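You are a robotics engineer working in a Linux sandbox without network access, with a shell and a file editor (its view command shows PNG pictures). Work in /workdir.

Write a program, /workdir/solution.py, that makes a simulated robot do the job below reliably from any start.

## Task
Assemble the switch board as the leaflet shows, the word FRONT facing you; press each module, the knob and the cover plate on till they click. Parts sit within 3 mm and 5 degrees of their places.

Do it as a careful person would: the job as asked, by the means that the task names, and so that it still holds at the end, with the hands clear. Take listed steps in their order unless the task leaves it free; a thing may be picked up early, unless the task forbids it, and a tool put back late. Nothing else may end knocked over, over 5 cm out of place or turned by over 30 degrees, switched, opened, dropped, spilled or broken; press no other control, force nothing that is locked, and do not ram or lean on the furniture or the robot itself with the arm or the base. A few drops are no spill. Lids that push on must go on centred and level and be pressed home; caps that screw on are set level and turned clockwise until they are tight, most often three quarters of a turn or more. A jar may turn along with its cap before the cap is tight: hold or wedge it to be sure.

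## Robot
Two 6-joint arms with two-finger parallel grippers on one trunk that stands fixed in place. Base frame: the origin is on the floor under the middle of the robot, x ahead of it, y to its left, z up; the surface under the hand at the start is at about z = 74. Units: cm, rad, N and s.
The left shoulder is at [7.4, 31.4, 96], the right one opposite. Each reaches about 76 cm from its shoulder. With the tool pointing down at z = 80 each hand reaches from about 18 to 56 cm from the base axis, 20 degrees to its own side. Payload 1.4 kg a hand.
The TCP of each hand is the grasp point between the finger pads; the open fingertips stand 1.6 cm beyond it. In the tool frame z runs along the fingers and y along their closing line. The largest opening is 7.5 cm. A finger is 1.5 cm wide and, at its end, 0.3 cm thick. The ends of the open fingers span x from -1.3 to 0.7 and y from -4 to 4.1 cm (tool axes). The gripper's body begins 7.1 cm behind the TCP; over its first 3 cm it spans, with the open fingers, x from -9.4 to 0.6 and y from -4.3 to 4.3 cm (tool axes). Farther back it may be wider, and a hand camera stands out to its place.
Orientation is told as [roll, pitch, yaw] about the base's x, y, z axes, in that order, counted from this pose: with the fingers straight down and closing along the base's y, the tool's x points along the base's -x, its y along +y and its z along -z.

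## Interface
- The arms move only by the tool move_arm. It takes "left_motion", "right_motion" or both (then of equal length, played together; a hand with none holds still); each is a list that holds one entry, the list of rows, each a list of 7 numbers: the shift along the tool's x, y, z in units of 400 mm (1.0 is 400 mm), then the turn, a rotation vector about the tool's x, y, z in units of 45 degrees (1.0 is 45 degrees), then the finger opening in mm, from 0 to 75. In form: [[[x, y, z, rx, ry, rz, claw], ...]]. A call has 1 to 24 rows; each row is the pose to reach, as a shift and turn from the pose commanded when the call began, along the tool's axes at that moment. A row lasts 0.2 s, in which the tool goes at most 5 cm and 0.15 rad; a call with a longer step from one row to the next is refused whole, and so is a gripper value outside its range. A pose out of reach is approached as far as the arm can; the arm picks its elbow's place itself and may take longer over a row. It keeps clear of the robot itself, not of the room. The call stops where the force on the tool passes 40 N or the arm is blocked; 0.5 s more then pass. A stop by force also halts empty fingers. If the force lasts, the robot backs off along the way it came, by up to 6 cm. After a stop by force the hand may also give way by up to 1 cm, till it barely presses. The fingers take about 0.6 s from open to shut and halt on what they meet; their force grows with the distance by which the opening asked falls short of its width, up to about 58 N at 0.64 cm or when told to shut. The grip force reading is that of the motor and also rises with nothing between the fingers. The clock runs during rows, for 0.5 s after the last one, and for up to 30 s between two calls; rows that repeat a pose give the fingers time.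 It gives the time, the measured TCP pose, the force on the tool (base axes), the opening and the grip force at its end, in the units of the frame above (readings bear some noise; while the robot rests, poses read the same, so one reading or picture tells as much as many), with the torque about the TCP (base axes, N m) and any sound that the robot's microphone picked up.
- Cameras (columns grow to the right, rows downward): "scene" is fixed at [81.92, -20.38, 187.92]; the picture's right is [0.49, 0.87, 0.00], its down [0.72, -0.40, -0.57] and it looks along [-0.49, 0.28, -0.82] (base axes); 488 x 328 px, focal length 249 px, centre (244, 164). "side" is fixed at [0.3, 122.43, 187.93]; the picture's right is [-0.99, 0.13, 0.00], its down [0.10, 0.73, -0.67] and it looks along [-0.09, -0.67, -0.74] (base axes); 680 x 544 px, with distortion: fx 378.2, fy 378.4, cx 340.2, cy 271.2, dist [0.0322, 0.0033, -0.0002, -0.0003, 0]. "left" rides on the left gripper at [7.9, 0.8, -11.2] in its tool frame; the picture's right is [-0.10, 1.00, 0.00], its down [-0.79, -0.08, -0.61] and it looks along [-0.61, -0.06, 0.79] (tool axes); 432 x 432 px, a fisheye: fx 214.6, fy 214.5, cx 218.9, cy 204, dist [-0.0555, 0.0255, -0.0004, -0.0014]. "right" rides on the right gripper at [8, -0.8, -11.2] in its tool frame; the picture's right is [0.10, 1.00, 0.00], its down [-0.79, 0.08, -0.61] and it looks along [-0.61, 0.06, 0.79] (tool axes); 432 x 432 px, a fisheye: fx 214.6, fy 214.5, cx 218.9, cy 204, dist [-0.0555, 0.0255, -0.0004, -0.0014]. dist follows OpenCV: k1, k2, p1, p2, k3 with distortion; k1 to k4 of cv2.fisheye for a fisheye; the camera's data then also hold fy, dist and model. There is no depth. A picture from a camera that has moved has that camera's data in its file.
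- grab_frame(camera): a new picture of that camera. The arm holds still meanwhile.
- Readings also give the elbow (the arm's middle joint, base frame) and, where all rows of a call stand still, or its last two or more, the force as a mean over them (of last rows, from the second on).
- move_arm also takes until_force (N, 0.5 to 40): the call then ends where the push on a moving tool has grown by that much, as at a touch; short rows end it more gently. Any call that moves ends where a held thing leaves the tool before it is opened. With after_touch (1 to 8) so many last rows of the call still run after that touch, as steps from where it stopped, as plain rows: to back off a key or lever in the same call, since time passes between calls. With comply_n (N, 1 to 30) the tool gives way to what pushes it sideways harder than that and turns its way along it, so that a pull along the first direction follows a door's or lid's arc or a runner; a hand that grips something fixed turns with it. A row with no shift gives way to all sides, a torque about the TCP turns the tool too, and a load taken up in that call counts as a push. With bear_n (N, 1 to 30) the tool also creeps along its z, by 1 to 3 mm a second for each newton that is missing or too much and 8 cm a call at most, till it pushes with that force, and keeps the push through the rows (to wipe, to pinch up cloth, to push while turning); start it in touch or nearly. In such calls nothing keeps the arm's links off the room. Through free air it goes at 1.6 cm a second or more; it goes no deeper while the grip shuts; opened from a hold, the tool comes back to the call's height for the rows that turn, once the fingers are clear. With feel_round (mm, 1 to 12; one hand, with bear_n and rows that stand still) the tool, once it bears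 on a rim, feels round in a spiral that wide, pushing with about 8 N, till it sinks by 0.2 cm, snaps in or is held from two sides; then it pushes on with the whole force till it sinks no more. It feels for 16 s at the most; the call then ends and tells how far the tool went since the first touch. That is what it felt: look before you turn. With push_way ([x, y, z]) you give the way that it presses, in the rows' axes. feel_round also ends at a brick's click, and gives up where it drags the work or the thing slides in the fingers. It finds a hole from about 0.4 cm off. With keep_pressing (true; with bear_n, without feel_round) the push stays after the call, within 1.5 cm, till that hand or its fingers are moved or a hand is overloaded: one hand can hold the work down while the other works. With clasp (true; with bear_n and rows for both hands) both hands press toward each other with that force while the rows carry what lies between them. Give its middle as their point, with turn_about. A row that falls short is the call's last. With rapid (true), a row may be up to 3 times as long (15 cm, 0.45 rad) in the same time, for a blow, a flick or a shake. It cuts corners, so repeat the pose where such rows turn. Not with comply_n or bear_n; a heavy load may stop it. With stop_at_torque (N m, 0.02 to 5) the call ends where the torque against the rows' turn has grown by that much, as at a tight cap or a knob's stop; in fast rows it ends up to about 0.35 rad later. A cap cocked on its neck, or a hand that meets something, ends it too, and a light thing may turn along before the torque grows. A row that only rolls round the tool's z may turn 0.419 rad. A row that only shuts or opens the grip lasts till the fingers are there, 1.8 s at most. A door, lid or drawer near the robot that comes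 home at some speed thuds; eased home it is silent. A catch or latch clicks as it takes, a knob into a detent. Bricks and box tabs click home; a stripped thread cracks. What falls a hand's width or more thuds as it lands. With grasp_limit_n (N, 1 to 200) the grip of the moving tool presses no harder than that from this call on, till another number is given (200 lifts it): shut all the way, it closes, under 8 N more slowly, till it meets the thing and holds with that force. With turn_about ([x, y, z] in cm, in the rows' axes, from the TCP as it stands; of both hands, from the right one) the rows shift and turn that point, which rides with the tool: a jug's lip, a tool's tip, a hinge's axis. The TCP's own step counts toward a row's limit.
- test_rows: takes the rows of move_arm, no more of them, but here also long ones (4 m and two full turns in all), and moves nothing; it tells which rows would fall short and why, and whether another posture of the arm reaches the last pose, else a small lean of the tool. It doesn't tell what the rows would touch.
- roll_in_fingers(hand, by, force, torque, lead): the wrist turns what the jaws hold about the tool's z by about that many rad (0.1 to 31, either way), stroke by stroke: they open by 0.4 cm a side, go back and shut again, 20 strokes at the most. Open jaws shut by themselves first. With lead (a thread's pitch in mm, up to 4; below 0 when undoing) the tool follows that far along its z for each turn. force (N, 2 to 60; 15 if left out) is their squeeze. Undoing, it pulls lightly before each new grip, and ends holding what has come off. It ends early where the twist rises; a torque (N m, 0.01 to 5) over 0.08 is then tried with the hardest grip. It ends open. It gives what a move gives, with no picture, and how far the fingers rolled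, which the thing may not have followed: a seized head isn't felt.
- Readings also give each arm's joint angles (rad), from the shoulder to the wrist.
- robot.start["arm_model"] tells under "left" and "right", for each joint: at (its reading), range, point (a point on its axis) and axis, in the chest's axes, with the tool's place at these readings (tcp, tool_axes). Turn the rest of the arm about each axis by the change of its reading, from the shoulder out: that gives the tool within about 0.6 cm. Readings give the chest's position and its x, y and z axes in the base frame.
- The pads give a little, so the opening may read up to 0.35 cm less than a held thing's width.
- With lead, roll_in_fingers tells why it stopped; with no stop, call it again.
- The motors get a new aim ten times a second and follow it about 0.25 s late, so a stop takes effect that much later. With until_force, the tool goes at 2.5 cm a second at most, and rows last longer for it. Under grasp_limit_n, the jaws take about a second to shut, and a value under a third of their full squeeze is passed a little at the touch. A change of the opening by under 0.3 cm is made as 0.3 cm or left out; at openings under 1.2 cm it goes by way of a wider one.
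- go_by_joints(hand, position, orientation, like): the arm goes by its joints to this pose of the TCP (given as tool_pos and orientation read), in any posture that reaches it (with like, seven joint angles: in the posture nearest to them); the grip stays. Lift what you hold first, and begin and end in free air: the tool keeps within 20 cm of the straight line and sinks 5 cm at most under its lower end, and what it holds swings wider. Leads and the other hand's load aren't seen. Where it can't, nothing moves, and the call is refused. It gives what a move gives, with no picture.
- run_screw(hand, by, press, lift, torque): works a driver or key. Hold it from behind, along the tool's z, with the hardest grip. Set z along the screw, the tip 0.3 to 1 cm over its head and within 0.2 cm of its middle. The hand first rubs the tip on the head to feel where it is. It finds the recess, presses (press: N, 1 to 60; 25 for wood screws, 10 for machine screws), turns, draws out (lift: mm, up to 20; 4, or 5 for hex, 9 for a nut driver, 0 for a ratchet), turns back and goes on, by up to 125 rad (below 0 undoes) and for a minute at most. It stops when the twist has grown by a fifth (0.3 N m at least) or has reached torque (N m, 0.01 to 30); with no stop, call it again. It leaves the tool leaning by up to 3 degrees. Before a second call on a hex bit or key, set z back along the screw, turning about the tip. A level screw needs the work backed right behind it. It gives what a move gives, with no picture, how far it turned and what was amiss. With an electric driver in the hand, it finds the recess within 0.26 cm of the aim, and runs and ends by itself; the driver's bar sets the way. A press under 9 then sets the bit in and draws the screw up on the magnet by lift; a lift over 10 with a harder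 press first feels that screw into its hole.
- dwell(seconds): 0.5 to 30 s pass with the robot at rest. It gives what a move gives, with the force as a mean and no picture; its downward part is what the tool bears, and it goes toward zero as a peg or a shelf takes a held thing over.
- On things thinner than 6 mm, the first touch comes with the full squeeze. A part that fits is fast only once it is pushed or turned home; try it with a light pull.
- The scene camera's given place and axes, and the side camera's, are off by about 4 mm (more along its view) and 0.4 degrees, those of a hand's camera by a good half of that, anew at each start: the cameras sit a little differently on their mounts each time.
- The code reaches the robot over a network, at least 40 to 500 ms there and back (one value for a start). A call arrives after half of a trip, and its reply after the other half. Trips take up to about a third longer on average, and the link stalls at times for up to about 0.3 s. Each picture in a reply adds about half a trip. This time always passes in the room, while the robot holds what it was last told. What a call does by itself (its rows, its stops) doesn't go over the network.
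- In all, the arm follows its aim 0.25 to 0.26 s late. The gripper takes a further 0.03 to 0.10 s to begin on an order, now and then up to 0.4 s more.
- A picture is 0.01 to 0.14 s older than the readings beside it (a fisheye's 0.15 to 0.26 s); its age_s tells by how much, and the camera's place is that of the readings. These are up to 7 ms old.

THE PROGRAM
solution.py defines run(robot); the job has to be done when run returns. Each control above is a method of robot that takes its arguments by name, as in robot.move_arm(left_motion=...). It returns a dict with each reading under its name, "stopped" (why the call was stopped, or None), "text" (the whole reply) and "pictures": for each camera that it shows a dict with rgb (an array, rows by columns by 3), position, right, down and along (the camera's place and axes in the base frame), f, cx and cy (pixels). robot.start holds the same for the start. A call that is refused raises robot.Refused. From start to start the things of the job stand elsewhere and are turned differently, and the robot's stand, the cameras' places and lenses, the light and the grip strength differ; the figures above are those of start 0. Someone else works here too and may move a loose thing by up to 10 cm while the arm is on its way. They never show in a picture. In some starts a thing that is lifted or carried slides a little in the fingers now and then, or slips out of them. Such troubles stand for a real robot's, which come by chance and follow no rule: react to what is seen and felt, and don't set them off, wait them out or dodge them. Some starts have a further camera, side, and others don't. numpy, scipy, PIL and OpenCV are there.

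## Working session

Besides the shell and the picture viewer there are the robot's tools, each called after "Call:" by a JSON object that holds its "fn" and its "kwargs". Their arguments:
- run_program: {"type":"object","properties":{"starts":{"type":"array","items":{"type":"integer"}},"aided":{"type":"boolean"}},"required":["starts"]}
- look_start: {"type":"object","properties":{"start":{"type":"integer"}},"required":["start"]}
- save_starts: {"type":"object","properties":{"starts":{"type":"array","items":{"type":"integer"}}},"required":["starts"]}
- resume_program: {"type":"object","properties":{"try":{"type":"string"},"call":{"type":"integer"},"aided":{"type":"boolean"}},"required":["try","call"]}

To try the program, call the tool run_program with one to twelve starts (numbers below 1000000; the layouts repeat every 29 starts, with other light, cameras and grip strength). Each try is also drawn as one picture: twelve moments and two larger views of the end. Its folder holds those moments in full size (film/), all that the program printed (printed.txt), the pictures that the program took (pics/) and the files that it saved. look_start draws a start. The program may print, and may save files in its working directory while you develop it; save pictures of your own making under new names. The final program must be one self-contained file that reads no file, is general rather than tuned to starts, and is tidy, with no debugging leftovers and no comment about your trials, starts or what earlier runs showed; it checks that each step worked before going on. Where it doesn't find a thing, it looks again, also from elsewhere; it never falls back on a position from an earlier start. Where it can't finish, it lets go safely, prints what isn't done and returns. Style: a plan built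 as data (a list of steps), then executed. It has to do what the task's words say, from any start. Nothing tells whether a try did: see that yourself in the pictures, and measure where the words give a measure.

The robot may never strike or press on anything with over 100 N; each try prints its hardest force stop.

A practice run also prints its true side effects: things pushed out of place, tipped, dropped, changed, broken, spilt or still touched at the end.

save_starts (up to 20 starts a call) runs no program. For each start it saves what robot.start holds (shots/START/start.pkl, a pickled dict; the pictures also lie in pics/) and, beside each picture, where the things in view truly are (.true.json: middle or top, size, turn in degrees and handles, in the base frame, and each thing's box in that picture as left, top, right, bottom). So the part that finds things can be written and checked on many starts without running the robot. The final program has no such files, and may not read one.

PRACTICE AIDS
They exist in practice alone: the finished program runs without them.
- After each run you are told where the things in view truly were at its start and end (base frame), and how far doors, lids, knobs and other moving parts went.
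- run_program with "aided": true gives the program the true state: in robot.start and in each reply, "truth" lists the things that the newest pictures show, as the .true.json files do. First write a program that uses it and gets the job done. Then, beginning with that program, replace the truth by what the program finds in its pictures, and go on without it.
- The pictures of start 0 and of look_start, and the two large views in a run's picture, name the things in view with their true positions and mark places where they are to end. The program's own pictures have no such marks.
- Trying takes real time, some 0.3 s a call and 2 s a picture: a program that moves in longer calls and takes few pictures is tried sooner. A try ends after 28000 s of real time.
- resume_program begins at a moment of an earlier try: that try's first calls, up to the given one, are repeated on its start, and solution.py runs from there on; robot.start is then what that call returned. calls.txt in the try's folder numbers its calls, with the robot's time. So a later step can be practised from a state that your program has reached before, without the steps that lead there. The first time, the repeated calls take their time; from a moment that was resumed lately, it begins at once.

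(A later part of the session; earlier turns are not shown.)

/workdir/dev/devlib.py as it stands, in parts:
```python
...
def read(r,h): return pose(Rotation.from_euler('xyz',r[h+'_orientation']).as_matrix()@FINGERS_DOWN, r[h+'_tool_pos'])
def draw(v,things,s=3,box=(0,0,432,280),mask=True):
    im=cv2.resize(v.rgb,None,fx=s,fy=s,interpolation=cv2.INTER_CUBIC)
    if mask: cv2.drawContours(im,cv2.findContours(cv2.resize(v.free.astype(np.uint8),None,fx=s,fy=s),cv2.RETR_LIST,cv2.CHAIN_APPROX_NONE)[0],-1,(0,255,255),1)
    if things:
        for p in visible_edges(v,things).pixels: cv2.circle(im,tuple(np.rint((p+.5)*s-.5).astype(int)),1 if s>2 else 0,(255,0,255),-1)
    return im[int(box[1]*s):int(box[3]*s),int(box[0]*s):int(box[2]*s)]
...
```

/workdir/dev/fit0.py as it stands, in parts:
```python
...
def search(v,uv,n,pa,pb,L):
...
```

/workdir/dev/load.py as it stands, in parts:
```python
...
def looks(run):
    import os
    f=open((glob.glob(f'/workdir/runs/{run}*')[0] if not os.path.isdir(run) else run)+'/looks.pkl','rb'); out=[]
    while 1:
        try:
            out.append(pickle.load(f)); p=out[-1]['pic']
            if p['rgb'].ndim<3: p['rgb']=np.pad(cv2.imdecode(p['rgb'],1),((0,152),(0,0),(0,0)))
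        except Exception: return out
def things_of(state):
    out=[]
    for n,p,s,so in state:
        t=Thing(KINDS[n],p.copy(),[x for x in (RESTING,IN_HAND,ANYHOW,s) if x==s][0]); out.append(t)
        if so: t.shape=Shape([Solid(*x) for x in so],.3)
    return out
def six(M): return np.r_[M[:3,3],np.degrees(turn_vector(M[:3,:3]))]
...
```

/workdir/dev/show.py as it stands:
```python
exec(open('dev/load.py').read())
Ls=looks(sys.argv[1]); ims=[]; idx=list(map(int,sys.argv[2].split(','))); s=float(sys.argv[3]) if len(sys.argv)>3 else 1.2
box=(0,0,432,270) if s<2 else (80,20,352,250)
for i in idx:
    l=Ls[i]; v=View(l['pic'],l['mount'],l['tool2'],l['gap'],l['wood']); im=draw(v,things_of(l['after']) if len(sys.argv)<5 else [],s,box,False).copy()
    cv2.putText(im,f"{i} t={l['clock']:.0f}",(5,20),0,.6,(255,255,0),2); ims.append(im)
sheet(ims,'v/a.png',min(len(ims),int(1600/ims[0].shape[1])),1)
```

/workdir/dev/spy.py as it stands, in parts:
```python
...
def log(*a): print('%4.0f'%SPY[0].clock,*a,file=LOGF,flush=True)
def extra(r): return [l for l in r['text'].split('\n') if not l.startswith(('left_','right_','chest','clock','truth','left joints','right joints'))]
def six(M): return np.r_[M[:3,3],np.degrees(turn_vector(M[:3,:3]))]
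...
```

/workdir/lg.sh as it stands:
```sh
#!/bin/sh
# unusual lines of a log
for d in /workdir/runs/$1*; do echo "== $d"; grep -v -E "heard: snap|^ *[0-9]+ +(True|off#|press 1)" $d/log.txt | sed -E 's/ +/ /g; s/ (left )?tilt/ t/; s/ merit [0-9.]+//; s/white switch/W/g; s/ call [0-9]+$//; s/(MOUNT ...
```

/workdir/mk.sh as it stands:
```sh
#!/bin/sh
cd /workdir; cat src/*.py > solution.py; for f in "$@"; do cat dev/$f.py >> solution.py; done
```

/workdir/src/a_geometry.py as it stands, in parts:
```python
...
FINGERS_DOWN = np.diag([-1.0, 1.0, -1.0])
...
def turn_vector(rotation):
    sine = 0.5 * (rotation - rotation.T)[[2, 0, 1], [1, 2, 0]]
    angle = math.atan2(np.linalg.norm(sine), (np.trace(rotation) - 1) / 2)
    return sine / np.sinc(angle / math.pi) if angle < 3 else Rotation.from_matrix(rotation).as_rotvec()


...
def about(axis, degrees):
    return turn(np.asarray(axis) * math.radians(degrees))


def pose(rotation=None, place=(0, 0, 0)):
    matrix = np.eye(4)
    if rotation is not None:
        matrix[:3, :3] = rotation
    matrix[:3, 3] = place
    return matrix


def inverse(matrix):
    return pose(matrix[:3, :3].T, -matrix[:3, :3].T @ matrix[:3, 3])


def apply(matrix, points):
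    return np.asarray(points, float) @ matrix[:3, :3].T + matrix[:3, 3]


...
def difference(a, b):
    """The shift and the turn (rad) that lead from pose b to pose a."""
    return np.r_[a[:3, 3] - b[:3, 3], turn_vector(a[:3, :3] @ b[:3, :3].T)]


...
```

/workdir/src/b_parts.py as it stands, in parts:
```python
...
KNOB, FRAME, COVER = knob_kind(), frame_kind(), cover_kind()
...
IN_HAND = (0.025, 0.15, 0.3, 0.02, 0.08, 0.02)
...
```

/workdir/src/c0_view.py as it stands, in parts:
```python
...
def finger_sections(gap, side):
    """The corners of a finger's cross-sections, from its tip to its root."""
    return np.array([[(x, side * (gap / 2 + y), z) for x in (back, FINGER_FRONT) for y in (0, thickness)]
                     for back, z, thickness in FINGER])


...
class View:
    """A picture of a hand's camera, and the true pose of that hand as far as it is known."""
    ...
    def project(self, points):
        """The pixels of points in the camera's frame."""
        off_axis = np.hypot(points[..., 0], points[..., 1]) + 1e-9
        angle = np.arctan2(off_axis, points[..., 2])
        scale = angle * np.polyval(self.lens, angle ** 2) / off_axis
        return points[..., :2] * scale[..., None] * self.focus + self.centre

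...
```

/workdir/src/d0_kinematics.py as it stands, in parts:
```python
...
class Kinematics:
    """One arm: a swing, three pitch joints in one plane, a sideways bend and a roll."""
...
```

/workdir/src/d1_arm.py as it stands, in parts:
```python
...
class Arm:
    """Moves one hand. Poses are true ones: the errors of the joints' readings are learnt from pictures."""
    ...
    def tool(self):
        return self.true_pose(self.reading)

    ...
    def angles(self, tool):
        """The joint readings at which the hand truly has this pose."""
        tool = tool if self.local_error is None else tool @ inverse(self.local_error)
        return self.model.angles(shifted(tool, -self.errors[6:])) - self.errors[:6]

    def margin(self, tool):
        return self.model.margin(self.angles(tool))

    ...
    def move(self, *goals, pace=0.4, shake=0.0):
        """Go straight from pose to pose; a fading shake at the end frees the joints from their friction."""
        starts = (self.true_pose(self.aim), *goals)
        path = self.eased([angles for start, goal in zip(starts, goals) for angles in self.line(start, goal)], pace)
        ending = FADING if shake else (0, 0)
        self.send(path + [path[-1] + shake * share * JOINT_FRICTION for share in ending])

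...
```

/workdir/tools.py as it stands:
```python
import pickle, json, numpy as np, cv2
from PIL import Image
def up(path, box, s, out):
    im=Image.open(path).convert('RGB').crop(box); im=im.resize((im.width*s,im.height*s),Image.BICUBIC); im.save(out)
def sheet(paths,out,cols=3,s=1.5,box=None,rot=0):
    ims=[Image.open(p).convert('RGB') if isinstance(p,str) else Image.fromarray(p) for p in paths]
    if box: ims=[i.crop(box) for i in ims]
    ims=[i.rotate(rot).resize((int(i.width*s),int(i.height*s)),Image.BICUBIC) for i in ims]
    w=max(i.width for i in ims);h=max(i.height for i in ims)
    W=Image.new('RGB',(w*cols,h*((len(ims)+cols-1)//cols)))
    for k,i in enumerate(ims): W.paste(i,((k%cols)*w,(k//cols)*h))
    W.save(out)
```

```bash
cd /workdir && sed -i "s/'left joints','right joints'/'left joints','right joints','stops so far'/" dev/spy.py && grep -v "stops so far: ., the hardest at 48 N'\] \[" runs/021_start61/log.txt | awk '$1>=630 && $1<=1130' | grep -v -E "off#|heard|press 1" | sed -E 's/ +/ /g; s/left hand out of reach, approached as far as the arm can//' | cut -c1-220; grep -E "MOUNT" runs/021_start61/log.txt | head -1;  ./lg.sh 021_start61 'frame'
```

```text
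 633 MOUNT fan regulator [-0.05 -0.02 0.04 0.49 0.88 -0.35] board [ 27.59 2.44 -90.88] #105 call 314
 633 pick? pilot light [43.6 1.3 75.5] up [-1. -0. 0.1] left tilt -10 w 4.5 open 6.7 merit 14.6 [28.89 28.6 ] #105 call 314
 655 False 6.71 
 655 pick? pilot light [43.2 1.5 75.5] up [-1. -0. 0.1] left tilt -10 w 4.5 open 6.7 merit 14.2 [28.22 28.6 ] #109 call 324
 676 False 6.71 
 676 pick? pilot light [43.1 1.9 75.5] up [-1. -0. 0.1] left tilt -0 w 3.35 open 4.2 merit 12.2 [28.25 28.6 ] #113 call 334
 683 look#113 hand 0.1 0.1 -knob[62. 0.] +knob[62. -2.]
 696 True 3.2 [ 0.14 0.16 0.02 0.4 1.23 -0.43]
 710 pick? pilot light [28.9 30. 75. ] up [-1. 0. 0.1] left tilt 30 w 4.5 open 6.7 merit 11.6 [29.06 30. ] #119 call 350
 717 look#119 hand 0.2 0.9 -blank[57. 21.]
 728 True 4.43 [-0.05 0.1 0.06 0.14 2.44 -0.34]
 752 look#125 hand 0.2 0.3 -outlet[61. 11.] +outlet[64. 8.] +blank[60. 20.]
 752 pick? pilot light [29.3 30.2 75.6] up [0. 0. 1.] left tilt -0 w 4.5 open 6.7 merit 6.3 last #126 call 371
 768 True 4.39 [ 0.05 0.09 0.08 -0.1 -1.29 -0.18]
 811 MOUNT pilot light [ 0.09 0.02 -0.14 0.15 -0.09 0.37] board [ 27.61 2.32 -91.15] #135 call 401
 811 pick? red switch [57.3 4. 75.4] up [-1. 0. 0.1] left tilt -30 w 4.5 open 6.7 merit 13.9 [29.87 28.6 ] #135 call 401
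 828 True 4.43 [-0.02 0.07 -0.25 -0.3 1.31 0.18]
 844 pick? red switch [29.3 29.9 75. ] up [-1. 0. 0.1] left tilt 30 w 4.5 open 6.7 merit 11.6 [29.06 30. ] #141 call 419
 865 True 4.41 [ 0.09 0.05 0.26 -0.2 2.44 0.41]
 872 call 431 None [": row 2 (row 2: the arm would meet the robot's body; short by 0.0 cm and 0.105 rad)"] [4.5, -0.8, 2.2]
 874 call 433 None [": row 2 (row 2: the arm would meet the robot's body; short by 0.6 cm and 0.0 rad)"] [1.9, -0.3, 2.7]
 894 pick? red switch [26.9 28.1 75.6] up [0. 0. 1.] left tilt 0 w 4.5 open 6.7 merit 6.3 last #147 call 439
 897 call 440 None [': row 10 (row 10: joint 4 at its end (1 is at the shoulder); short by 0.2 cm and 0.087 rad)'] [-0.8, -1.7, 1.3]
 898 call 441 None [': row 2 (row 2: joint 4 at its end (1 is at the shoulder); short by 0.3 cm and 0.105 rad)'] [-3.9, -2.0, 2.1]
 898 look#147 hand 0.2 1.2 -red switch[27. 28.] +red switch[31. 30.]
 898 False 6.71 
 898 pick? red switch [31.3 30.3 75. ] up [-1. 0. 0.1] left tilt 30 w 4.5 open 6.7 merit 11.6 [29.06 30. ] #148 call 442
 903 call 443 None [': row 15 (row 15: joint 6 at its end (1 is at the shoulder); short by 0.3 cm and 0.14 rad)'] [1.1, 1.8, -0.7]
 904 call 444 None [': row 1 (row 1: joint 6 at its end (1 is at the shoulder); short by 0.1 cm and 0.087 rad)'] [1.1, 1.0, -0.8]
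 940 call 458 None [': row 8 (row 8: joint 6 at its end (1 is at the shoulder); short by 0.4 cm and 0.07 rad)'] [-1.4, -4.4, 1.4]
 942 call 459 None [': row 2 (row 2: joint 6 at its end (1 is at the shoulder); short by 0.5 cm and 0.07 rad)'] [-0.6, -3.2, 1.6]
 942 False 6.68 
 942 pick? red switch [31.1 29.2 75. ] up [-1. 0. 0.1] left tilt 30 w 4.5 open 6.7 merit 11.6 [29.06 30. ] #153 call 460
 961 True 4.48 [ 0.64 0.04 0.4 -0.16 -7.22 0.32]
 973 call 476 stopped in row 5 (left hand): the force on the tool passed its limit at 48 N (the readings are from after the stop); the commanded pose is now the measured one ['stops so far: 1, the hardest at 48 N', 'stop
 973 TROUBLE the left arm stopped: stopped in row 5 (left hand): the force on the tool passed its limit at 48 N (the readings are from after the stop); the commanded pose is now the measured one
 973 RECOVER #159 call 476
 992 pick? red switch [30.8 29.2 75. ] up [-1. 0. 0.1] left tilt 30 w 4.5 open 6.7 merit 11.6 [29.06 30. ] #161 call 485
1003 True 4.43 [ 0. 0.07 -0.01 -0.05 1.94 0.18]
1030 look#166 hand 0.1 1.0 -red switch[28. 29.] +red switch[32. 30.]
1030 pick? red switch [31.9 30.5 75. ] up [-1. 0. 0.1] left tilt 30 w 4.5 open 6.7 merit 11.6 [29.06 30. ] #167 call 504
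1056 call 515 stopped in row 1 (left hand): the force on the tool passed its limit at 40 N (the readings are from after the stop); the commanded pose is now the measured one ['stops so far: 2, the hardest at 48 N', 'stop
1056 TROUBLE the left arm stopped: stopped in row 1 (left hand): the force on the tool passed its limit at 40 N (the readings are from after the stop); the commanded pose is now the measured one
1056 RECOVER #171 call 515
1058 pick? red switch [31.6 30.4 75. ] up [-1. -0. 0.1] left tilt 30 w 4.5 open 6.7 merit 11.6 [29.06 30. ] #171 call 516
1075 True 4.41 [ 0.16 0.12 -0.38 0.03 0.05 0.2 ]
1091 pick? red switch [29.4 30.8 75.6] up [ 0. -0. 1.] left tilt -0 w 4.5 open 6.7 merit 6.3 last #178 call 535
1106 True 4.39 [ 0.12 0.11 -0.13 -0.01 -1.64 -0.23]
 209 MOUNT white switch [ 0.09 -0.02  0.06 -0.17 -0.41  0.29] board [ 27.79   2.72 -90.45] #34 call 98
== /workdir/runs/021_start61
 19 look#1 hand 0.5 0.8 +frame[ 52. -14.]
 40 pick? frame [ 51.1 -14. 76. ] up [-0. -0. 1.] right t -10 w 1.69 open 3.9 [26.33 3. ] #6
 72 pick? frame [26.6 3.1 76. ] up [0. 0. 1.] t -10 w 1.69 open 3.9 [28.53 3. ] #12
 85 look#12 hand 0.3 1.0 -frame[27. 3.]
 102 look#14 hand 0.3 0.6 +frame[27. -7.]
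 102 pick? frame [27.2 -6.7 76. ] up [-0. 0. 1.] t -10 w 1.69 open 3.9 [28.53 3. ] #15
```

```bash
cd /workdir && cat > dev/q.py <<'EOF'
exec(open('dev/load.py').read())
Ls=looks('021_start61'); st=pickle.load(open('shots/1/start.pkl','rb')); K=Kinematics(st,'left')
print(K.limits.T, K.points, K.wrist, K.links)
for i in list(range(143,160))+list(range(162,172)):
    l=Ls[i]; a=K.angles(l['reading']); print(i,l['call'],l['reading'][:3,3].round(1),a.round(2),'wrist',apply(l['reading'],K.wrist).round(1),'%.2f'%K.margin(a))
EOF
python dev/q.py; ls runs/021_start61; grep -n "" runs/021_start61/calls.txt | sed -n 431,432p
```

```text
[[-2.58 -1.54  0.5  -1.54  0.03 -2.06]
 [ 3.02  2.06  3.05  1.54  3.11  2.06]] [[  5.98  29.99  91.92]
 [  7.53  31.25  96.01]
 [  9.03  32.47 122.34]
 [ 28.49  48.28 125.13]
 [ 31.6   50.8  117.76]
 [ 28.53  48.36 114.2 ]] [ -4.4   -0.   -16.63] [(1.997523330737358+4.090000000000003j), (1.933493865061019+26.33j), (25.072847767958397+2.7900000000000063j), (0.05402929612483506-7.400678807846688j)]
143 426 [28.5 30.5 75.9] [-0.6   0.48  2.62  0.15  1.03  1.52] wrist [22.8 41.5 87.8] 0.44
144 429 [28.5 30.4 80.7] [-0.6   0.24  2.61  0.41  1.03  1.52] wrist [22.8 41.5 92.6] 0.45
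145 432 [28.5 29.9 81.5] [-0.54  0.33  2.43  0.47  0.74 -0.25] wrist [27.1 42.5 93.1] 0.62
146 439 [35.4 39.6 84.9] [-0.79  0.79  1.76  1.36  0.87  1.64] wrist [30.2 54.3 92.2] 0.18
147 442 [35.1 37.8 84.9] [-0.72  0.97  1.57  1.53  0.91  1.13] wrist [33.5 54.3 89.7] 0.00
148 445 [33.5 37.6 85.4] [-0.74  0.63  1.91  1.34  0.95  2.06] wrist [29.3 51.1 95.2] 0.00
149 447 [32.6 36.7 84.5] [-0.74  0.63  1.97  1.29  0.95  2.05] wrist [28.4 50.3 94.1] 0.01
150 451 [28.9 31.8 79. ] [-0.53  0.74  2.01  0.99  1.15  0.95] wrist [32.4 45.4 88.9] 0.55
151 455 [31.5 34.2 82.3] [-0.7   0.66  2.08  1.17  0.91  2.03] wrist [27.5 48.2 91.4] 0.03
152 460 [31.4 35.1 82.9] [-0.74  0.66  2.05  1.23  0.9   2.05] wrist [27.  49.2 91.8] 0.01
153 462 [31.4 31.  77.1] [-0.5   0.68  2.13  0.7   1.08  1.1 ] wrist [31.9 44.  88.4] 0.83
154 464 [31.4 31.  76.3] [-0.5   0.71  2.14  0.66  1.07  1.09] wrist [31.6 44.1 87.4] 0.87
155 466 [31.4 30.9 76.1] [-0.47  0.67  2.17  0.62  1.12  1.08] wrist [32.  43.2 88.1] 0.89
156 468 [31.7 31.  76.2] [-0.53  0.77  2.11  0.68  1.    1.07] wrist [31.3 45.  86.2] 0.86
157 471 [32.4 31.9 76.8] [-0.57  0.77  2.1   0.7   0.96  1.1 ] wrist [31.  46.1 86.3] 0.83
158 474 [30.6 30.2 77.8] [0.35 0.26 2.58 0.23 2.36 1.46] wrist [26.9 22.2 92.6] 0.47
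159 480 [31.4 31.3 79.7] [-0.53  0.65  2.1   0.82  1.03  0.98] wrist [31.8 45.1 89.9] 0.72
162 489 [30.8 30.1 79.1] [-0.48  0.55  2.23  0.67  1.08  1.11] wrist [30.7 42.9 90.6] 0.83
163 491 [30.9 30.  76.1] [-0.47  0.65  2.24  0.55  1.08  1.12] wrist [30.7 42.6 87.8] 0.82
164 494 [30.4 30.  80.6] [-0.48  0.49  2.24  0.72  1.08  1.12] wrist [30.3 42.7 92.2] 0.81
165 497 [29.6 30.  81. ] [-0.48  0.38  2.34  0.54  0.75 -0.46] wrist [29.4 42.2 93.2] 0.71
166 504 [37.  37.7 84.4] [-0.7   0.99  1.54  1.47  0.83  1.04] wrist [34.7 54.1 89.1] 0.07
167 506 [35.4 36.3 82.5] [-0.66  1.05  1.52  1.53  0.94  1.2 ] wrist [35.2 52.8 87.4] 0.00
168 508 [34.7 35.5 81.6] [-0.66  1.06  1.58  1.49  0.94  1.21] wrist [34.5 52.  86.4] 0.05
169 511 [34.8 33.1 78.2] [-0.45  0.85  1.74  1.04  1.17  0.91] wrist [38.7 45.7 89.3] 0.50
170 514 [36.5 34.2 81.5] [-0.63  1.02  1.64  1.36  0.81  1.15] wrist [34.8 50.8 86. ] 0.18
171 518 [32.2 31.4 81.3] [-0.44  0.62  1.97  0.95  1.15  0.9 ] wrist [35.2 43.8 92.9] 0.58
calls.txt
film
film.png
log.txt
looks.pkl
pics
printed.txt
solution.py
431:431 872.3 s move_arm
432:432 872.5 s grab_frame
```

```bash
cd /workdir && cat > dev/x2.py <<'EOF'

def run(robot):
    rng=np.random.default_rng(0); out=[]
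    arm=Arm(robot,'left')
    def rows(places):
        r=[]
        for p in places:
            s=inverse(arm.aim)@p; r.append([*s[:3,3]/40,*turn_vector(s[:3,:3])/(math.pi/4),60])
        return [np.array(r).tolist()]
    n=0
    while n<500:
        R=about(Z,rng.uniform(-130,130))@about(Y,rng.uniform(-35,60))@FINGERS_DOWN
        T=pose(R,(rng.uniform(20,40),rng.uniform(-5,50),rng.uniform(75.5,90)))
        a=arm.model.angles(T)
        if arm.model.margin(a)<0.1: continue
        n+=1
        a0=arm.model.angles(arm.aim)
        try: r=robot.test_rows(left_motion=rows([arm.model.tool(a0+s*(a-a0)) for s in (.2,.4,.6,.8,1)]))
        except robot.Refused as e: print('refused',e); continue
        out.append((T,a,r['text']))
    import pickle; pickle.dump(out,open('t.pkl','wb'))
    for k,c in Counter(re.sub(r'[\d.]+','#',o[2])[:260] for o in out).most_common(6): print(c,k)
    # does go_by_joints set the commanded pose?
    T=pose(about(Z,20)@FINGERS_DOWN,(33,35,92))
    r=robot.go_by_joints(hand='left',position=T[:3,3].tolist(),orientation=Rotation.from_matrix(T[:3,:3]@FINGERS_DOWN).as_euler('xyz').tolist())
    arm.reply=r; print(difference(arm.reading,T).round(3), r['clock'], r['stopped'], [l for l in r['text'].split('\n') if not l.startswith(('left','right','chest'))])
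    arm.aim=T; arm.move(T,shake=1); print(difference(arm.reading,T).round(3))
EOF
./mk.sh x2
```

```text
(no output)
```

Call:
{"fn": "run_program", "kwargs": {"starts": [61], "aided": true}}

```text
start 61: the program ran to its end; ended at 108 s after 502 calls; force stops 0; side effects: none; picture: runs/022_start61/film.png
truly, at the start (base frame, cm): switch board frame middle [51.6, -13.8, 76.0], turned 91.0 degrees; white switch module middle [52.8, 14.8, 76.1], turned -90.0 degrees; white switch module middle [43.6, 22.3, 75.5], turned -63.0 degrees; black blank module middle [47.1, 6.5, 75.4], turned -66.0 degrees; white switch module middle [60.5, 30.7, 75.1], turned 90.0 degrees; fan regulator module middle [61.0, 19.8, 76.5], turned -90.0 degrees; green pilot light module middle [43.4, 1.3, 75.4], turned 171.0 degrees; red switch module middle [55.9, 5.1, 75.5], turned 12.0 degrees; three-pin outlet module middle [61.0, 11.3, 76.0], turned -90.0 degrees; white switch module middle [44.6, 14.8, 76.1], turned -90.0 degrees; black blank module middle [56.4, 21.0, 75.4], turned 6.0 degrees; round fan knob middle [61.6, 0.7, 75.2], turned -15.0 degrees; brown cover plate middle [52.0, -37.8, 76.6], turned -97.0 degrees; yellow t-shirt middle [40.4, 61.7, 76.8], its own corners (two of the hem, then the upper outer ends) [[38.1, 56.6, 74.1], [32.6, 66.8, 74.2], [32.2, 66.1, 74.2], [45.1, 59.3, 74.1]], the middle of its top edge [46.2, 66.5, 74.5], 19% lying open; cover tray middle [52.0, -37.8, 75.1], turned -97.0 degrees; module tray middle [52.8, 11.8, 74.7], turned -90.0 degrees
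truly, at the end (base frame, cm): switch board frame middle [51.6, -13.8, 76.0], turned 91.0 degrees; white switch module middle [52.8, 14.8, 76.1], turned -90.0 degrees; white switch module middle [43.6, 22.3, 75.5], turned -63.0 degrees; black blank module middle [47.1, 6.5, 75.4], turned -66.0 degrees; white switch module middle [60.5, 30.7, 75.1], turned 90.0 degrees; fan regulator module middle [61.0, 19.8, 76.5], turned -90.0 degrees; green pilot light module middle [43.4, 1.3, 75.4], turned 171.0 degrees; red switch module middle [55.9, 5.1, 75.5], turned 12.0 degrees; three-pin outlet module middle [61.0, 11.3, 76.0], turned -90.0 degrees; white switch module middle [44.6, 14.8, 76.1], turned -90.0 degrees; black blank module middle [56.4, 21.0, 75.4], turned 6.0 degrees; round fan knob middle [61.6, 0.7, 75.2], turned -15.0 degrees; brown cover plate middle [52.0, -37.8, 76.6], turned -97.0 degrees; yellow t-shirt middle [40.4, 61.7, 76.8], its own corners (two of the hem, then the upper outer ends) [[38.1, 56.6, 74.1], [32.6, 66.8, 74.2], [32.2, 66.1, 74.2], [45.1, 59.3, 74.1]], the middle of its top edge [46.2, 66.5, 74.5], 19% lying open; cover tray middle [52.0, -37.8, 75.1], turned -97.0 degrees; module tray middle [52.8, 11.8, 74.7], turned -90.0 degrees
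459 every row is in reach
11 left hand would fall short: row # (row #: the arm would meet the robot's body; short by # cm and # rad; no clear posture reaches the last pose from here; it does with the tool turned by [-#, #, -#] rad about the base axes)
8 left hand would fall short: row # (row #: the arm would meet the robot's body; short by # cm and # rad; no clear posture reaches the last pose from here; it does with the tool turned by [-#, #, #] rad about the base axes)
6 left hand would fall short: row # (row #: the arm would meet the robot's body; short by # cm and # rad; no clear posture reaches the last pose from here; it does with the tool turned by [#, #, -#] rad about the base axes)
5 left hand would fall short: row # (row #: the arm would meet the robot's body; short by # cm and # rad; no clear posture reaches the last pose from here)
4 left hand would fall short: row # (row #: the arm would meet the robot's body; short by # cm and # rad; no clear posture reaches the last pose from here; it does with the tool turned by [#, #, #] rad about the base axes)
[-0.01   0.15   0.22   0.001 -0.009 -0.002] 105.2 None ['clock: 105.2']
[ 0.03  -0.02  -0.04   0.001 -0.002 -0.002]
```

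```bash
cd /workdir && cat > dev/q.py <<'EOF'
exec(open('dev/load.py').read())
D=pickle.load(open('runs/022_start61/t.pkl','rb')); st=pickle.load(open('shots/1/start.pkl','rb')); K=Kinematics(st,'left')
bad=np.array(['body' in d[2] for d in D]); print(bad.sum())
T=np.array([d[0] for d in D]); A=np.array([d[1] for d in D])
best=[]
for x in np.arange(-12,14,1.):
  for z in np.arange(-26,0,1.):
    P=T[:,:3,:3]@np.array([x,0,z])+T[:,:3,3]
    for nm,f in (('x',P[:,0]),('r',np.hypot(P[:,0]-5.98,P[:,1]-30))):
        th=np.percentile(f[bad],90); best.append(((f[~bad]<=th).sum(),nm,x,z,th))
print(sorted(best)[:5])
for d in sorted([d for d in D if 'body' in d[2]],key=lambda d:d[1][2])[::1]:
    print(d[0][:3,3].round(0),d[1].round(2),'cam',apply(d[0],(8,0,-11)).round(0),'wr',apply(d[0],K.wrist).round(0),re.search(r'short by ([^;]*)',d[2]).group(1)[:22])
EOF
python dev/q.py
```

```text
35
[(np.int64(22), 'x', np.float64(-1.0), np.float64(-11.0), np.float64(22.543636878913848)), (np.int64(22), 'x', np.float64(-1.0), np.float64(-10.0), np.float64(22.664817176749565)), (np.int64(24), 'x', np.float64(-2.0), np.float64(-11.0), np.float64(22.94864010843443)), (np.int64(24), 'x', np.float64(-2.0), np.float64(-10.0), np.float64(23.011877953560678)), (np.int64(24), 'x', np.float64(-2.0), np.float64(-9.0), np.float64(22.842892688628474))]
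[20. -2. 76.] [ 1.36  1.05  1.34  1.13  1.87 -0.63] cam [21. -0. 89.] wr [ 15. -12.  89.] 6.9 cm and 0.227 rad
[20.  1. 78.] [ 1.17  0.96  1.38  1.19  1.63 -0.15] cam [20.  4. 91.] wr [23. -9. 91.] 2.4 cm and 0.052 rad
[20.  6. 80.] [ 1.24  0.96  1.49  1.32  1.85 -0.36] cam [20.  6. 93.] wr [19. -7. 90.] 3.1 cm and 0.122 rad
[23.  8. 86.] [ 1.38  0.88  1.65  1.43  2.27 -0.54] cam [20.  4. 99.] wr [13. -5. 91.] 5.2 cm and 0.314 rad
[27. -5. 80.] [1.15 0.62 1.76 0.66 2.13 1.39] cam [15. -8. 85.] wr [22. -6. 96.] 4.0 cm and 0.07 rad
[21. 40. 80.] [-0.94  0.96  1.83  1.31  1.25  0.22] cam [22. 44. 93.] wr [25. 55. 86.] 0.3 cm and 0.035 rad
[22. 18. 81.] [ 0.96  0.63  2.03  1.05  1.85 -0.41] cam [22. 18. 95.] wr [23.  5. 92.] 0.4 cm and 0.035 rad
[21.  3. 82.] [ 1.13  0.35  2.05  0.67  1.51 -0.7 ] cam [23. 12. 93.] wr [20.  1. 99.] 1.8 cm and 0.07 rad
[22.  3. 77.] [ 1.05  0.42  2.2   0.38  1.37 -0.97] cam [26. 13. 86.] wr [22.  3. 95.] 3.9 cm and 0.157 rad
[26. 20. 83.] [ 1.14  0.7   2.21  0.95  2.4  -0.7 ] cam [23. 16. 96.] wr [17.  7. 88.] 1.5 cm and 0.157 rad
[22. 42. 79.] [-1.25  0.6   2.33  0.7   0.98  0.81] cam [22. 43. 93.] wr [14. 53. 88.] 2.2 cm and 0.489 rad
[22. 32. 80.] [ 0.64  0.69  2.36  0.79  2.15 -0.58] cam [22. 29. 93.] wr [24. 17. 87.] 0.3 cm and 0.052 rad
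[20. 19. 82.] [ 1.08  0.2   2.45  0.7   1.82 -0.88] cam [22. 22. 94.] wr [17. 10. 96.] 4.2 cm and 0.314 rad
[20. 27. 81.] [ 0.78  0.37  2.47  0.74  1.93 -0.65] cam [20. 28. 94.] wr [21. 15. 92.] 1.8 cm and 0.157 rad
[22. 33. 83.] [-0.97  0.42  2.49  0.79  0.99  0.73] cam [21. 35. 96.] wr [17. 47. 91.] 0.3 cm and 0.035 rad
[20.  7. 79.] [0.71 0.24 2.52 0.31 1.34 1.86] cam [18.  3. 91.] wr [24. 15. 94.] 1.8 cm and 0.052 rad
[22. 16. 77.] [ 0.85  0.22  2.55  0.32  1.49 -1.02] cam [24. 24. 87.] wr [21. 13. 94.] 2.8 cm and 0.157 rad
[21. 34. 84.] [-0.83 -0.01  2.58  0.78  1.28  0.94] cam [22. 31. 97.] wr [19. 44. 98.] 2.0 cm and 0.244 rad
[24. 37. 81.] [-0.9   0.14  2.61  0.51  1.19  1.28] cam [26. 34. 94.] wr [18. 45. 95.] 1.9 cm and 0.349 rad
[27. 29. 89.] [ 0.88 -0.02  2.66  0.72  2.41 -1.28] cam [ 25.  26. 102.] wr [17. 17. 97.] 0.8 cm and 0.14 rad
[21. 13. 76.] [0.86 0.16 2.66 0.02 1.63 0.18] cam [12. 20. 84.] wr [20. 14. 94.] 4.6 cm and 0.087 rad
[25. 29. 84.] [ 0.07 -0.34  2.67  0.48  1.58  0.02] cam [14. 29. 92.] wr [ 24.  29. 101.] 2.8 cm and 0.052 rad
[20. 41. 79.] [-0.21  0.13  2.68  0.41  1.82 -1.29] cam [18. 46. 91.] wr [24. 34. 94.] 1.6 cm and 0.087 rad
[21. 20. 81.] [ 0.33 -0.09  2.69  0.54  1.02 -1.57] cam [25. 32. 86.] wr [23. 24. 97.] 1.4 cm and 0.087 rad
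[24. 45. 77.] [-0.71  0.1   2.71 -0.08  1.52 -0.12] cam [14. 39. 84.] wr [22. 44. 94.] 2.6 cm and 0.105 rad
[21. 30. 83.] [ 0.04 -0.41  2.73  0.68  1.8   1.01] cam [15. 21. 92.] wr [ 21.  29. 101.] 0.6 cm and 0.035 rad
[22. 24. 84.] [ 0.35 -0.46  2.77  0.45  1.52 -0.13] cam [12. 29. 91.] wr [ 20.  25. 101.] 4.4 cm and 0.122 rad
[29. 31. 80.] [-0.15 -0.12  2.77  0.02  1.27 -0.52] cam [18. 36. 86.] wr [25. 33. 97.] 0.7 cm and 0.035 rad
[22. 25. 84.] [-0.38 -0.3   2.77  0.7   1.19  1.49] cam [23. 22. 98.] wr [19. 35. 98.] 1.0 cm and 0.105 rad
[21. 15. 79.] [0.35 0.02 2.78 0.27 1.27 1.82] cam [21. 11. 92.] wr [22. 24. 94.] 2.1 cm and 0.122 rad
[21. 35. 77.] [-0.    0.04  2.81  0.3   1.6  -1.47] cam [20. 43. 88.] wr [22. 30. 93.] 2.1 cm and 0.14 rad
[22. 27. 80.] [ 0.19 -0.25  2.82  0.29  1.5  -0.24] cam [12. 31. 88.] wr [21. 27. 97.] 0.5 cm and 0.017 rad
[26. 30. 79.] [ 0.6   0.08  2.84  0.18  2.01 -1.68] cam [28. 32. 92.] wr [19. 21. 92.] 1.8 cm and 0.209 rad
[21. 41. 77.] [-0.69 -0.08  2.87 -0.02  1.42 -0.37] cam [10. 38. 84.] wr [19. 41. 94.] 2.7 cm and 0.07 rad
[22. 21. 77.] [ 0.54 -0.14  2.93 -0.06  1.59  0.05] cam [11. 26. 84.] wr [19. 22. 94.] 3.9 cm and 0.087 rad
```

```bash
cd /workdir && cat > dev/q.py <<'EOF'
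exec(open('dev/load.py').read())
from scipy.optimize import differential_evolution
D=pickle.load(open('runs/022_start61/t.pkl','rb')); st=pickle.load(open('shots/1/start.pkl','rb')); K=Kinematics(st,'left')
D=[d for d in D if 'body' not in d[2] or 'row 5' in d[2]]
bad=np.array(['body' in d[2] for d in D]); print(bad.sum(), Counter(d[2][:70] for d in D if 'body' not in d[2]).most_common(4))
T=np.array([d[0] for d in D]); A=np.array([d[1] for d in D])
def dist(p):
    x0,z0,z1,rc,rb,rw,rt=p
    pts=np.array([(8.5,0,-11.7),(-4.4,4,-8),(-4.4,-4,-8),(0,0,-9),(-8,0,-9),K.wrist,(0,0,0)]); r=np.array([rc,rb,rb,rb,rb,rw,rt])
    P=pts@T[:,:3,:3].transpose(0,2,1)+T[:,None,:3,3]
    d=np.hypot(np.maximum(P[...,0]-x0,0),np.maximum(np.maximum(z0-P[...,2],P[...,2]-z1),0))+np.minimum(P[...,0]-x0,0)*0.5-r
    return d.min(1)
def loss(p): d=dist(p); return np.maximum(d[bad]+.3,0).sum()*2+np.maximum(.3-d[~bad],0).sum()
r=differential_evolution(loss,[(5,20),(70,92),(85,105),(0,8),(0,8),(0,8),(0,8)],seed=0,maxiter=150); print(r.x,r.fun); d=dist(r.x); print(np.sort(d[bad])[-8:],np.sort(d[~bad])[:12])
for i in np.flatnonzero(bad&(d>0.5)): print(T[i][:3,3],A[i],d[i])
Ls=looks('021_start61')
T=np.array([Ls[i]['reading'] for i in (143,144,145,165)]); print(dist(r.x), apply(T[2],(8.5,0,-11.7)))
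EOF
python dev/q.py
```

```text
34 [('every row is in reach', 459), ('left hand would fall short: row 5 (row 5: the arm would meet the other', 6)]
[15.22 83.66 86.38  2.35  4.74  3.57  5.11] 23.94199387750338
[-0.3  -0.3  -0.3  -0.21 -0.07  0.37  0.75  2.68] [-3.01 -2.39 -2.32 -1.3  -0.7  -0.6  -0.15 -0.08 -0.02  0.14  0.14  0.17]
[22.26 23.72 83.75] [ 0.35 -0.46  2.77  0.45  1.52 -0.13] 0.7451247554295137
[24.76 28.74 84.23] [ 0.07 -0.34  2.67  0.48  1.58  0.02] 2.684838010840759
[1.99 1.27 0.33 0.77] [16.76 34.65 88.57]
```

```bash
cd /workdir && awk '$1>=1619' runs/021_start60/log.txt | cut -c1-170; awk '$1>=370 && $1<=520' runs/021_start60/log.txt | cut -c1-150; python dev/show.py 021_start60 226,228,326,327,328,329,330,332 0.9; cat dev/plantest.py | head -40
```

```text
1619     False 4.87 
1619 pick? knob [63.5  8.4 75.3] up [ 0. -0.  1.] left tilt -40 w 2.7 open 4.9 merit 11.0 [31.39 30.  ] #325 call 923
1634     True 2.88 [-0.01  0.07  0.12  0.02  1.46 -0.07]
1647   look#330 hand 0.1 0.1 -knob[31. 30.]
1656   look#332 hand 0.3 0.5 +knob[52. 33.]
1656 TROUBLE no way to take the knob
1656 RECOVER #333 call 943
1661 TROUBLE no way to take the knob
1661 RECOVER #333 call 944
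1670 END cpu 93
 372     True 4.41 [-0.11  0.19  0.08  0.32 -1.51 -0.5 ]
 387 pick? white switch [31.7 30.1 75.6] up [ 0. -0.  1.] left tilt -0 w 4.5 open 6.7 merit 6.3 last #69 call 208
 400     True 4.41 [ 0.08  0.04 -0.2   0.04 -2.2  -0.2 ]
 421    off#76 [ 0.04  0.09  2.39  1.12  0.63 -0.56]
 436    off#80 [-0.1   0.03  2.27  1.44  1.85 -0.24]
 451    off#84 [-0.05  0.26  2.41  1.69  0.77 -0.46]
 453 TROUBLE the white switch won't go into its slot
 453 RECOVER #86 call 247
 472 pick? white switch [31.6 30.  75.6] up [ 0. -0.  1.] left tilt -0 w 4.5 open 6.7 merit 6.3 last #88 call 256
 483     True 4.41 [ 0.    0.01 -0.11  0.02 -1.81 -0.14]
 504    off#95 [-0.07  0.19  2.31  1.52  0.46 -0.32]
 520    off#99 [-0.02 -0.03  1.67  0.74  0.87 -0.22]
exec(open('dev/load.py').read())
class R: pass
def tiltof(M): return round(math.degrees(math.asin(M[2,0])))
tot={}
for st in range(29):
    r=R(); r.start=pickle.load(open(f'shots/{st}/start.pkl','rb')); L,Rt=Arm(r,'left'),Arm(r,'right')
    th=from_truth(all_truth(st)); fr=[t for t in th if t.kind is FRAME][0]; cov=[t for t in th if t.kind is COVER][0]
    reg=[t for t in th if t.kind is REGULATOR][0]; fx=31.2 if cov.pose[0,3]<55 else 35.9
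    goal=pose(about(Z,-90),(fx,3,74)); out=[]; t0=time.time()
    def route(t,arms,spot,**kw):
        place=t.pose; o=''
        for k in range(5):
            for m,tag in((AMPLE,''),(SCANT,'!')):
                mv=Router(t.kind,[x for x in th if x is not t],arms,m,**kw).first_move(place,spot)
                if mv: break
            if not mv: return o+'FAIL'
            o+=f'{mv.arm.side[0]}{tiltof(place@mv.hold.tool)}{tag}'
            if mv.target is None or mv.target is kw.get('goal'): return o
            place=mv.target
    out.append('F:'+route(fr,[L,Rt],(fx,3),goal=goal)); fr.pose=goal
    for t in th:
        if t.kind in(FRAME,MODULE_TRAY,COVER_TRAY) or (0 and t.kind not in(KNOB,COVER,OUTLET)): continue
        h0=hold_of(t.kind.grips[0],1,0,t.kind.grips[0].depths[0]); last=[h0._replace(tool=pose(about(Z,360*i/t.kind.symmetry))@h0.tool) for i in range(t.kind.symmetry)]
        out.append(t.kind.name[:2]+':'+(route(t,[Rt],(fx,-28),last_holds=last) if t.kind is COVER else route(t,[L,Rt],(fx-1,30),last_holds=last)))
    print(st,' '.join(out),'%.0fs'%(time.time()-t0),flush=True)
```

View /workdir/v/a.png

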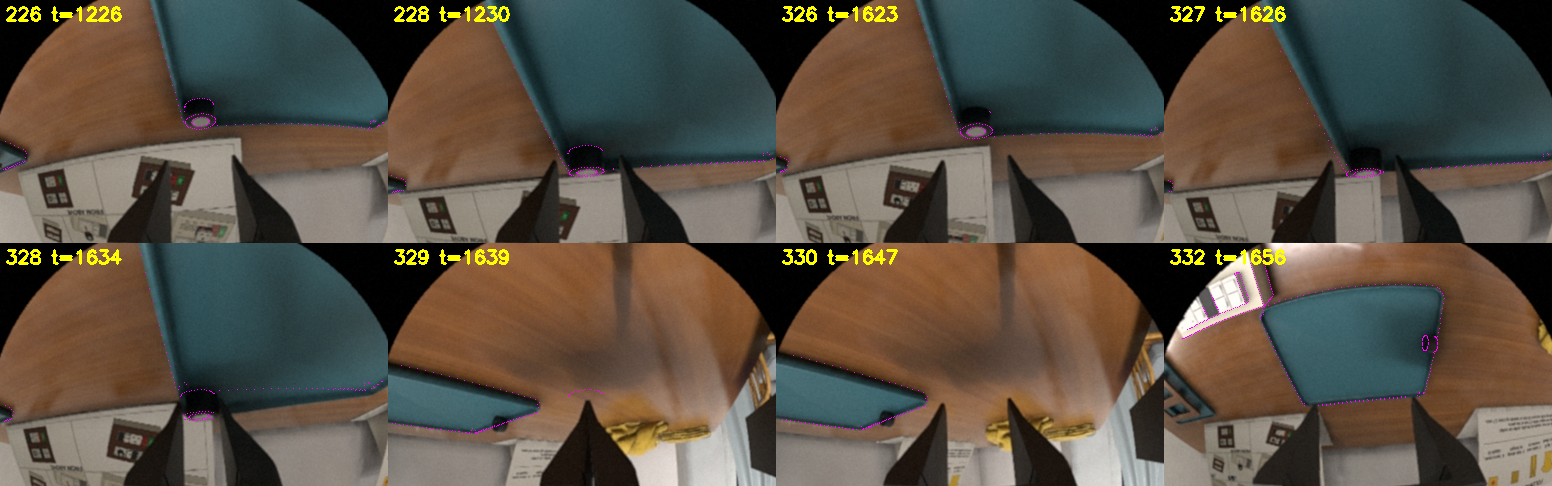

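```bash
cd /workdir && cat > dev/zoom.py <<'EOF'
exec(open('dev/load.py').read())
Ls=looks(sys.argv[1]); ims=[]; idx=list(map(int,sys.argv[2].split(','))); s=4
for i in idx:
    l=Ls[i]; v=View(l['pic'],l['mount'],l['tool2'],l['gap'],l['wood']); box=(165,120,285,240)
    im=draw(v,things_of(l['after']) if len(sys.argv)<4 else [],s,box,False).copy()
    cv2.putText(im,f"{i} t={l['clock']:.0f}",(5,20),0,.6,(255,255,0),2); ims.append(im)
    th=things_of(l['after']); fr=[t for t in th if t.kind is FRAME]; h=[t for t in th if t.slack is IN_HAND]
    if fr and h: print(i,six(inverse(fr[0].pose)@h[0].pose),'inhand',six(inverse(v.tool)@h[0].pose@pose(FINGERS_DOWN)),'frame',six(fr[0].pose))
sheet(ims,'v/a.png',min(len(ims),3),1)
EOF
python dev/zoom.py 021_start60 74,75,76,94,95,99
```

```text
74 [ 1.    3.94  5.07  5.98 12.48 -0.54] inhand [-0.13 -0.01  3.34  0.14 -1.35 -0.18] frame [ 32.37   2.33  74.05  -0.14   0.   -92.42]
75 [ 1.12  4.02  4.73  6.04 11.93 -0.87] inhand [-0.13 -0.01  3.34  0.14 -1.35 -0.18] frame [ 32.41   2.35  74.06  -0.13  -0.04 -92.31]
76 [ 1.17  3.94  4.19  1.12  0.63 -0.56] inhand [-0.13 -0.01  3.34  0.14 -1.35 -0.18] frame [ 32.44   2.2   74.05  -0.17  -0.04 -92.17]
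94 [ 1.05  4.23  4.93  6.11 11.98 -0.59] inhand [-0.08  0.05  3.45  0.02  1.37 -0.23] frame [ 32.41   2.29  74.07  -0.18  -0.16 -92.12]
95 [ 1.06  4.04  4.11  1.52  0.46 -0.32] inhand [-0.08  0.05  3.45  0.02  1.37 -0.23] frame [ 32.43   2.16  74.07  -0.22  -0.15 -92.02]
99 [ 1.11  3.82  3.47  0.74  0.87 -0.22] inhand [-0.16  0.22  3.33 -0.21 -0.4  -0.21] frame [ 32.38   2.16  74.07  -0.22  -0.2  -92.3 ]
```

View /workdir/v/a.png

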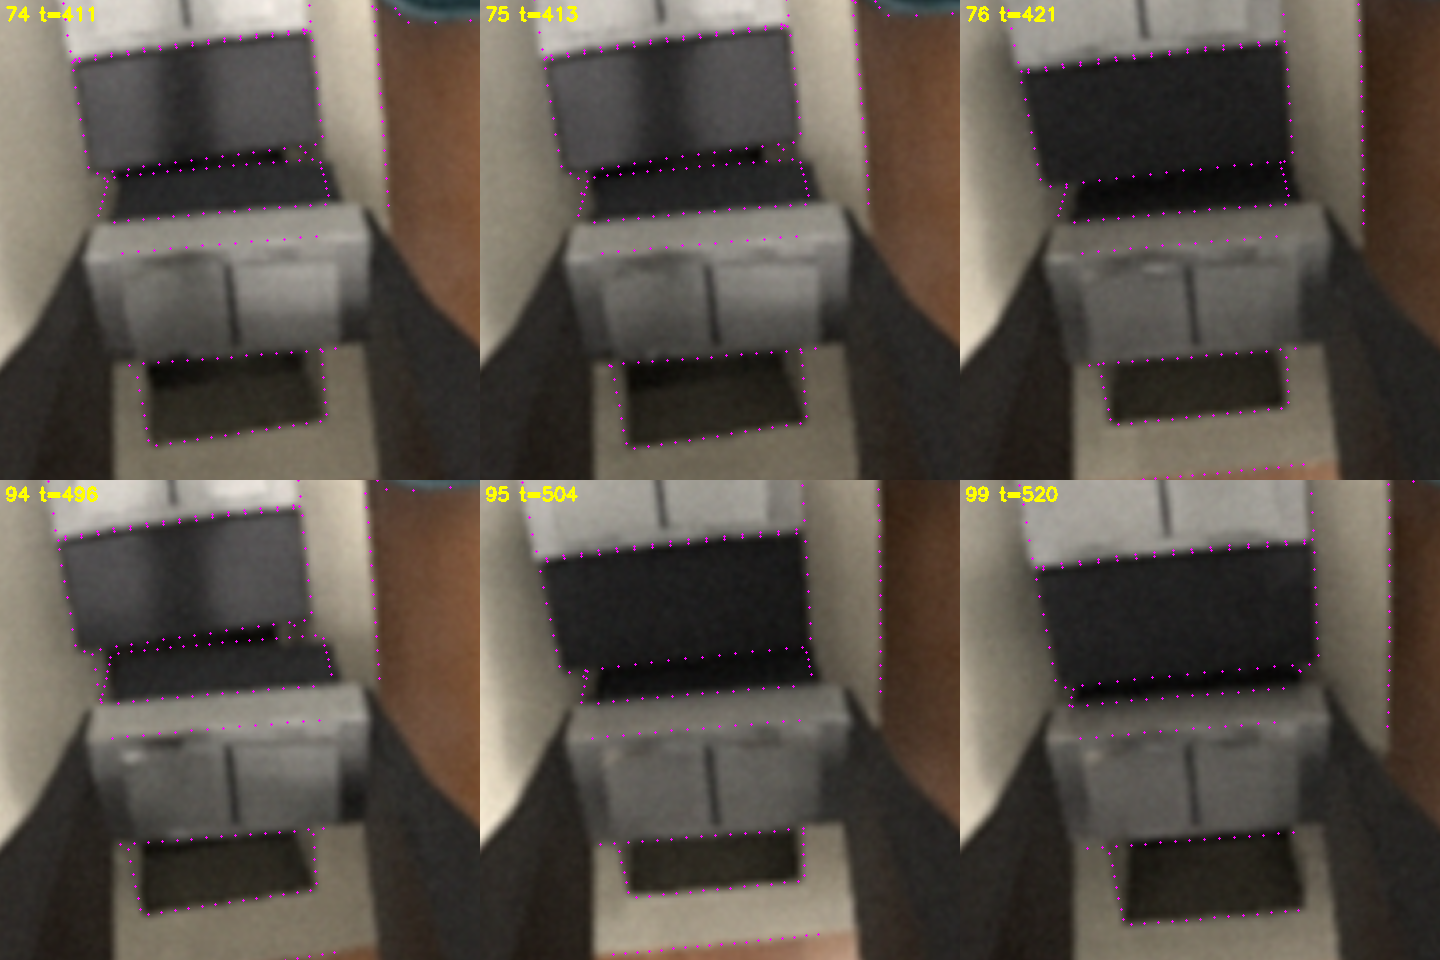

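```bash
cd /workdir && cat > dev/q.py <<'EOF'
exec(open('dev/load.py').read())
ims=[]
for st in (1,2,3):
  for side in ('left','right'):
    S=pickle.load(open(f'shots/{st}/start.pkl','rb'))
    class R: start=S
    a=Arm(R,side); v=View(S['pictures'][side],a.mount,a.reading,a.gap,a.wood)
    s=3; im=cv2.resize(v.rgb[150:270,130:330],None,fx=s,fy=s,interpolation=cv2.INTER_CUBIC)
    for sd in(-1,1):
        c=v.project(apply(inverse(a.mount),finger_sections(a.gap,sd)))
        for k,col in enumerate([(255,0,0),(0,255,0),(0,0,255),(255,255,0)]):
            for t in np.linspace(0,1,4,endpoint=False):
                for p in (1-t)*c[:-1,k]+t*c[1:,k]: cv2.circle(im,tuple(np.rint((p+.5-(130,150))*s-.5).astype(int)),1,col,-1)
    ims.append(im)
sheet(ims,'v/a.png',2,1)
EOF
python dev/q.py
```

```text
(no output)
```

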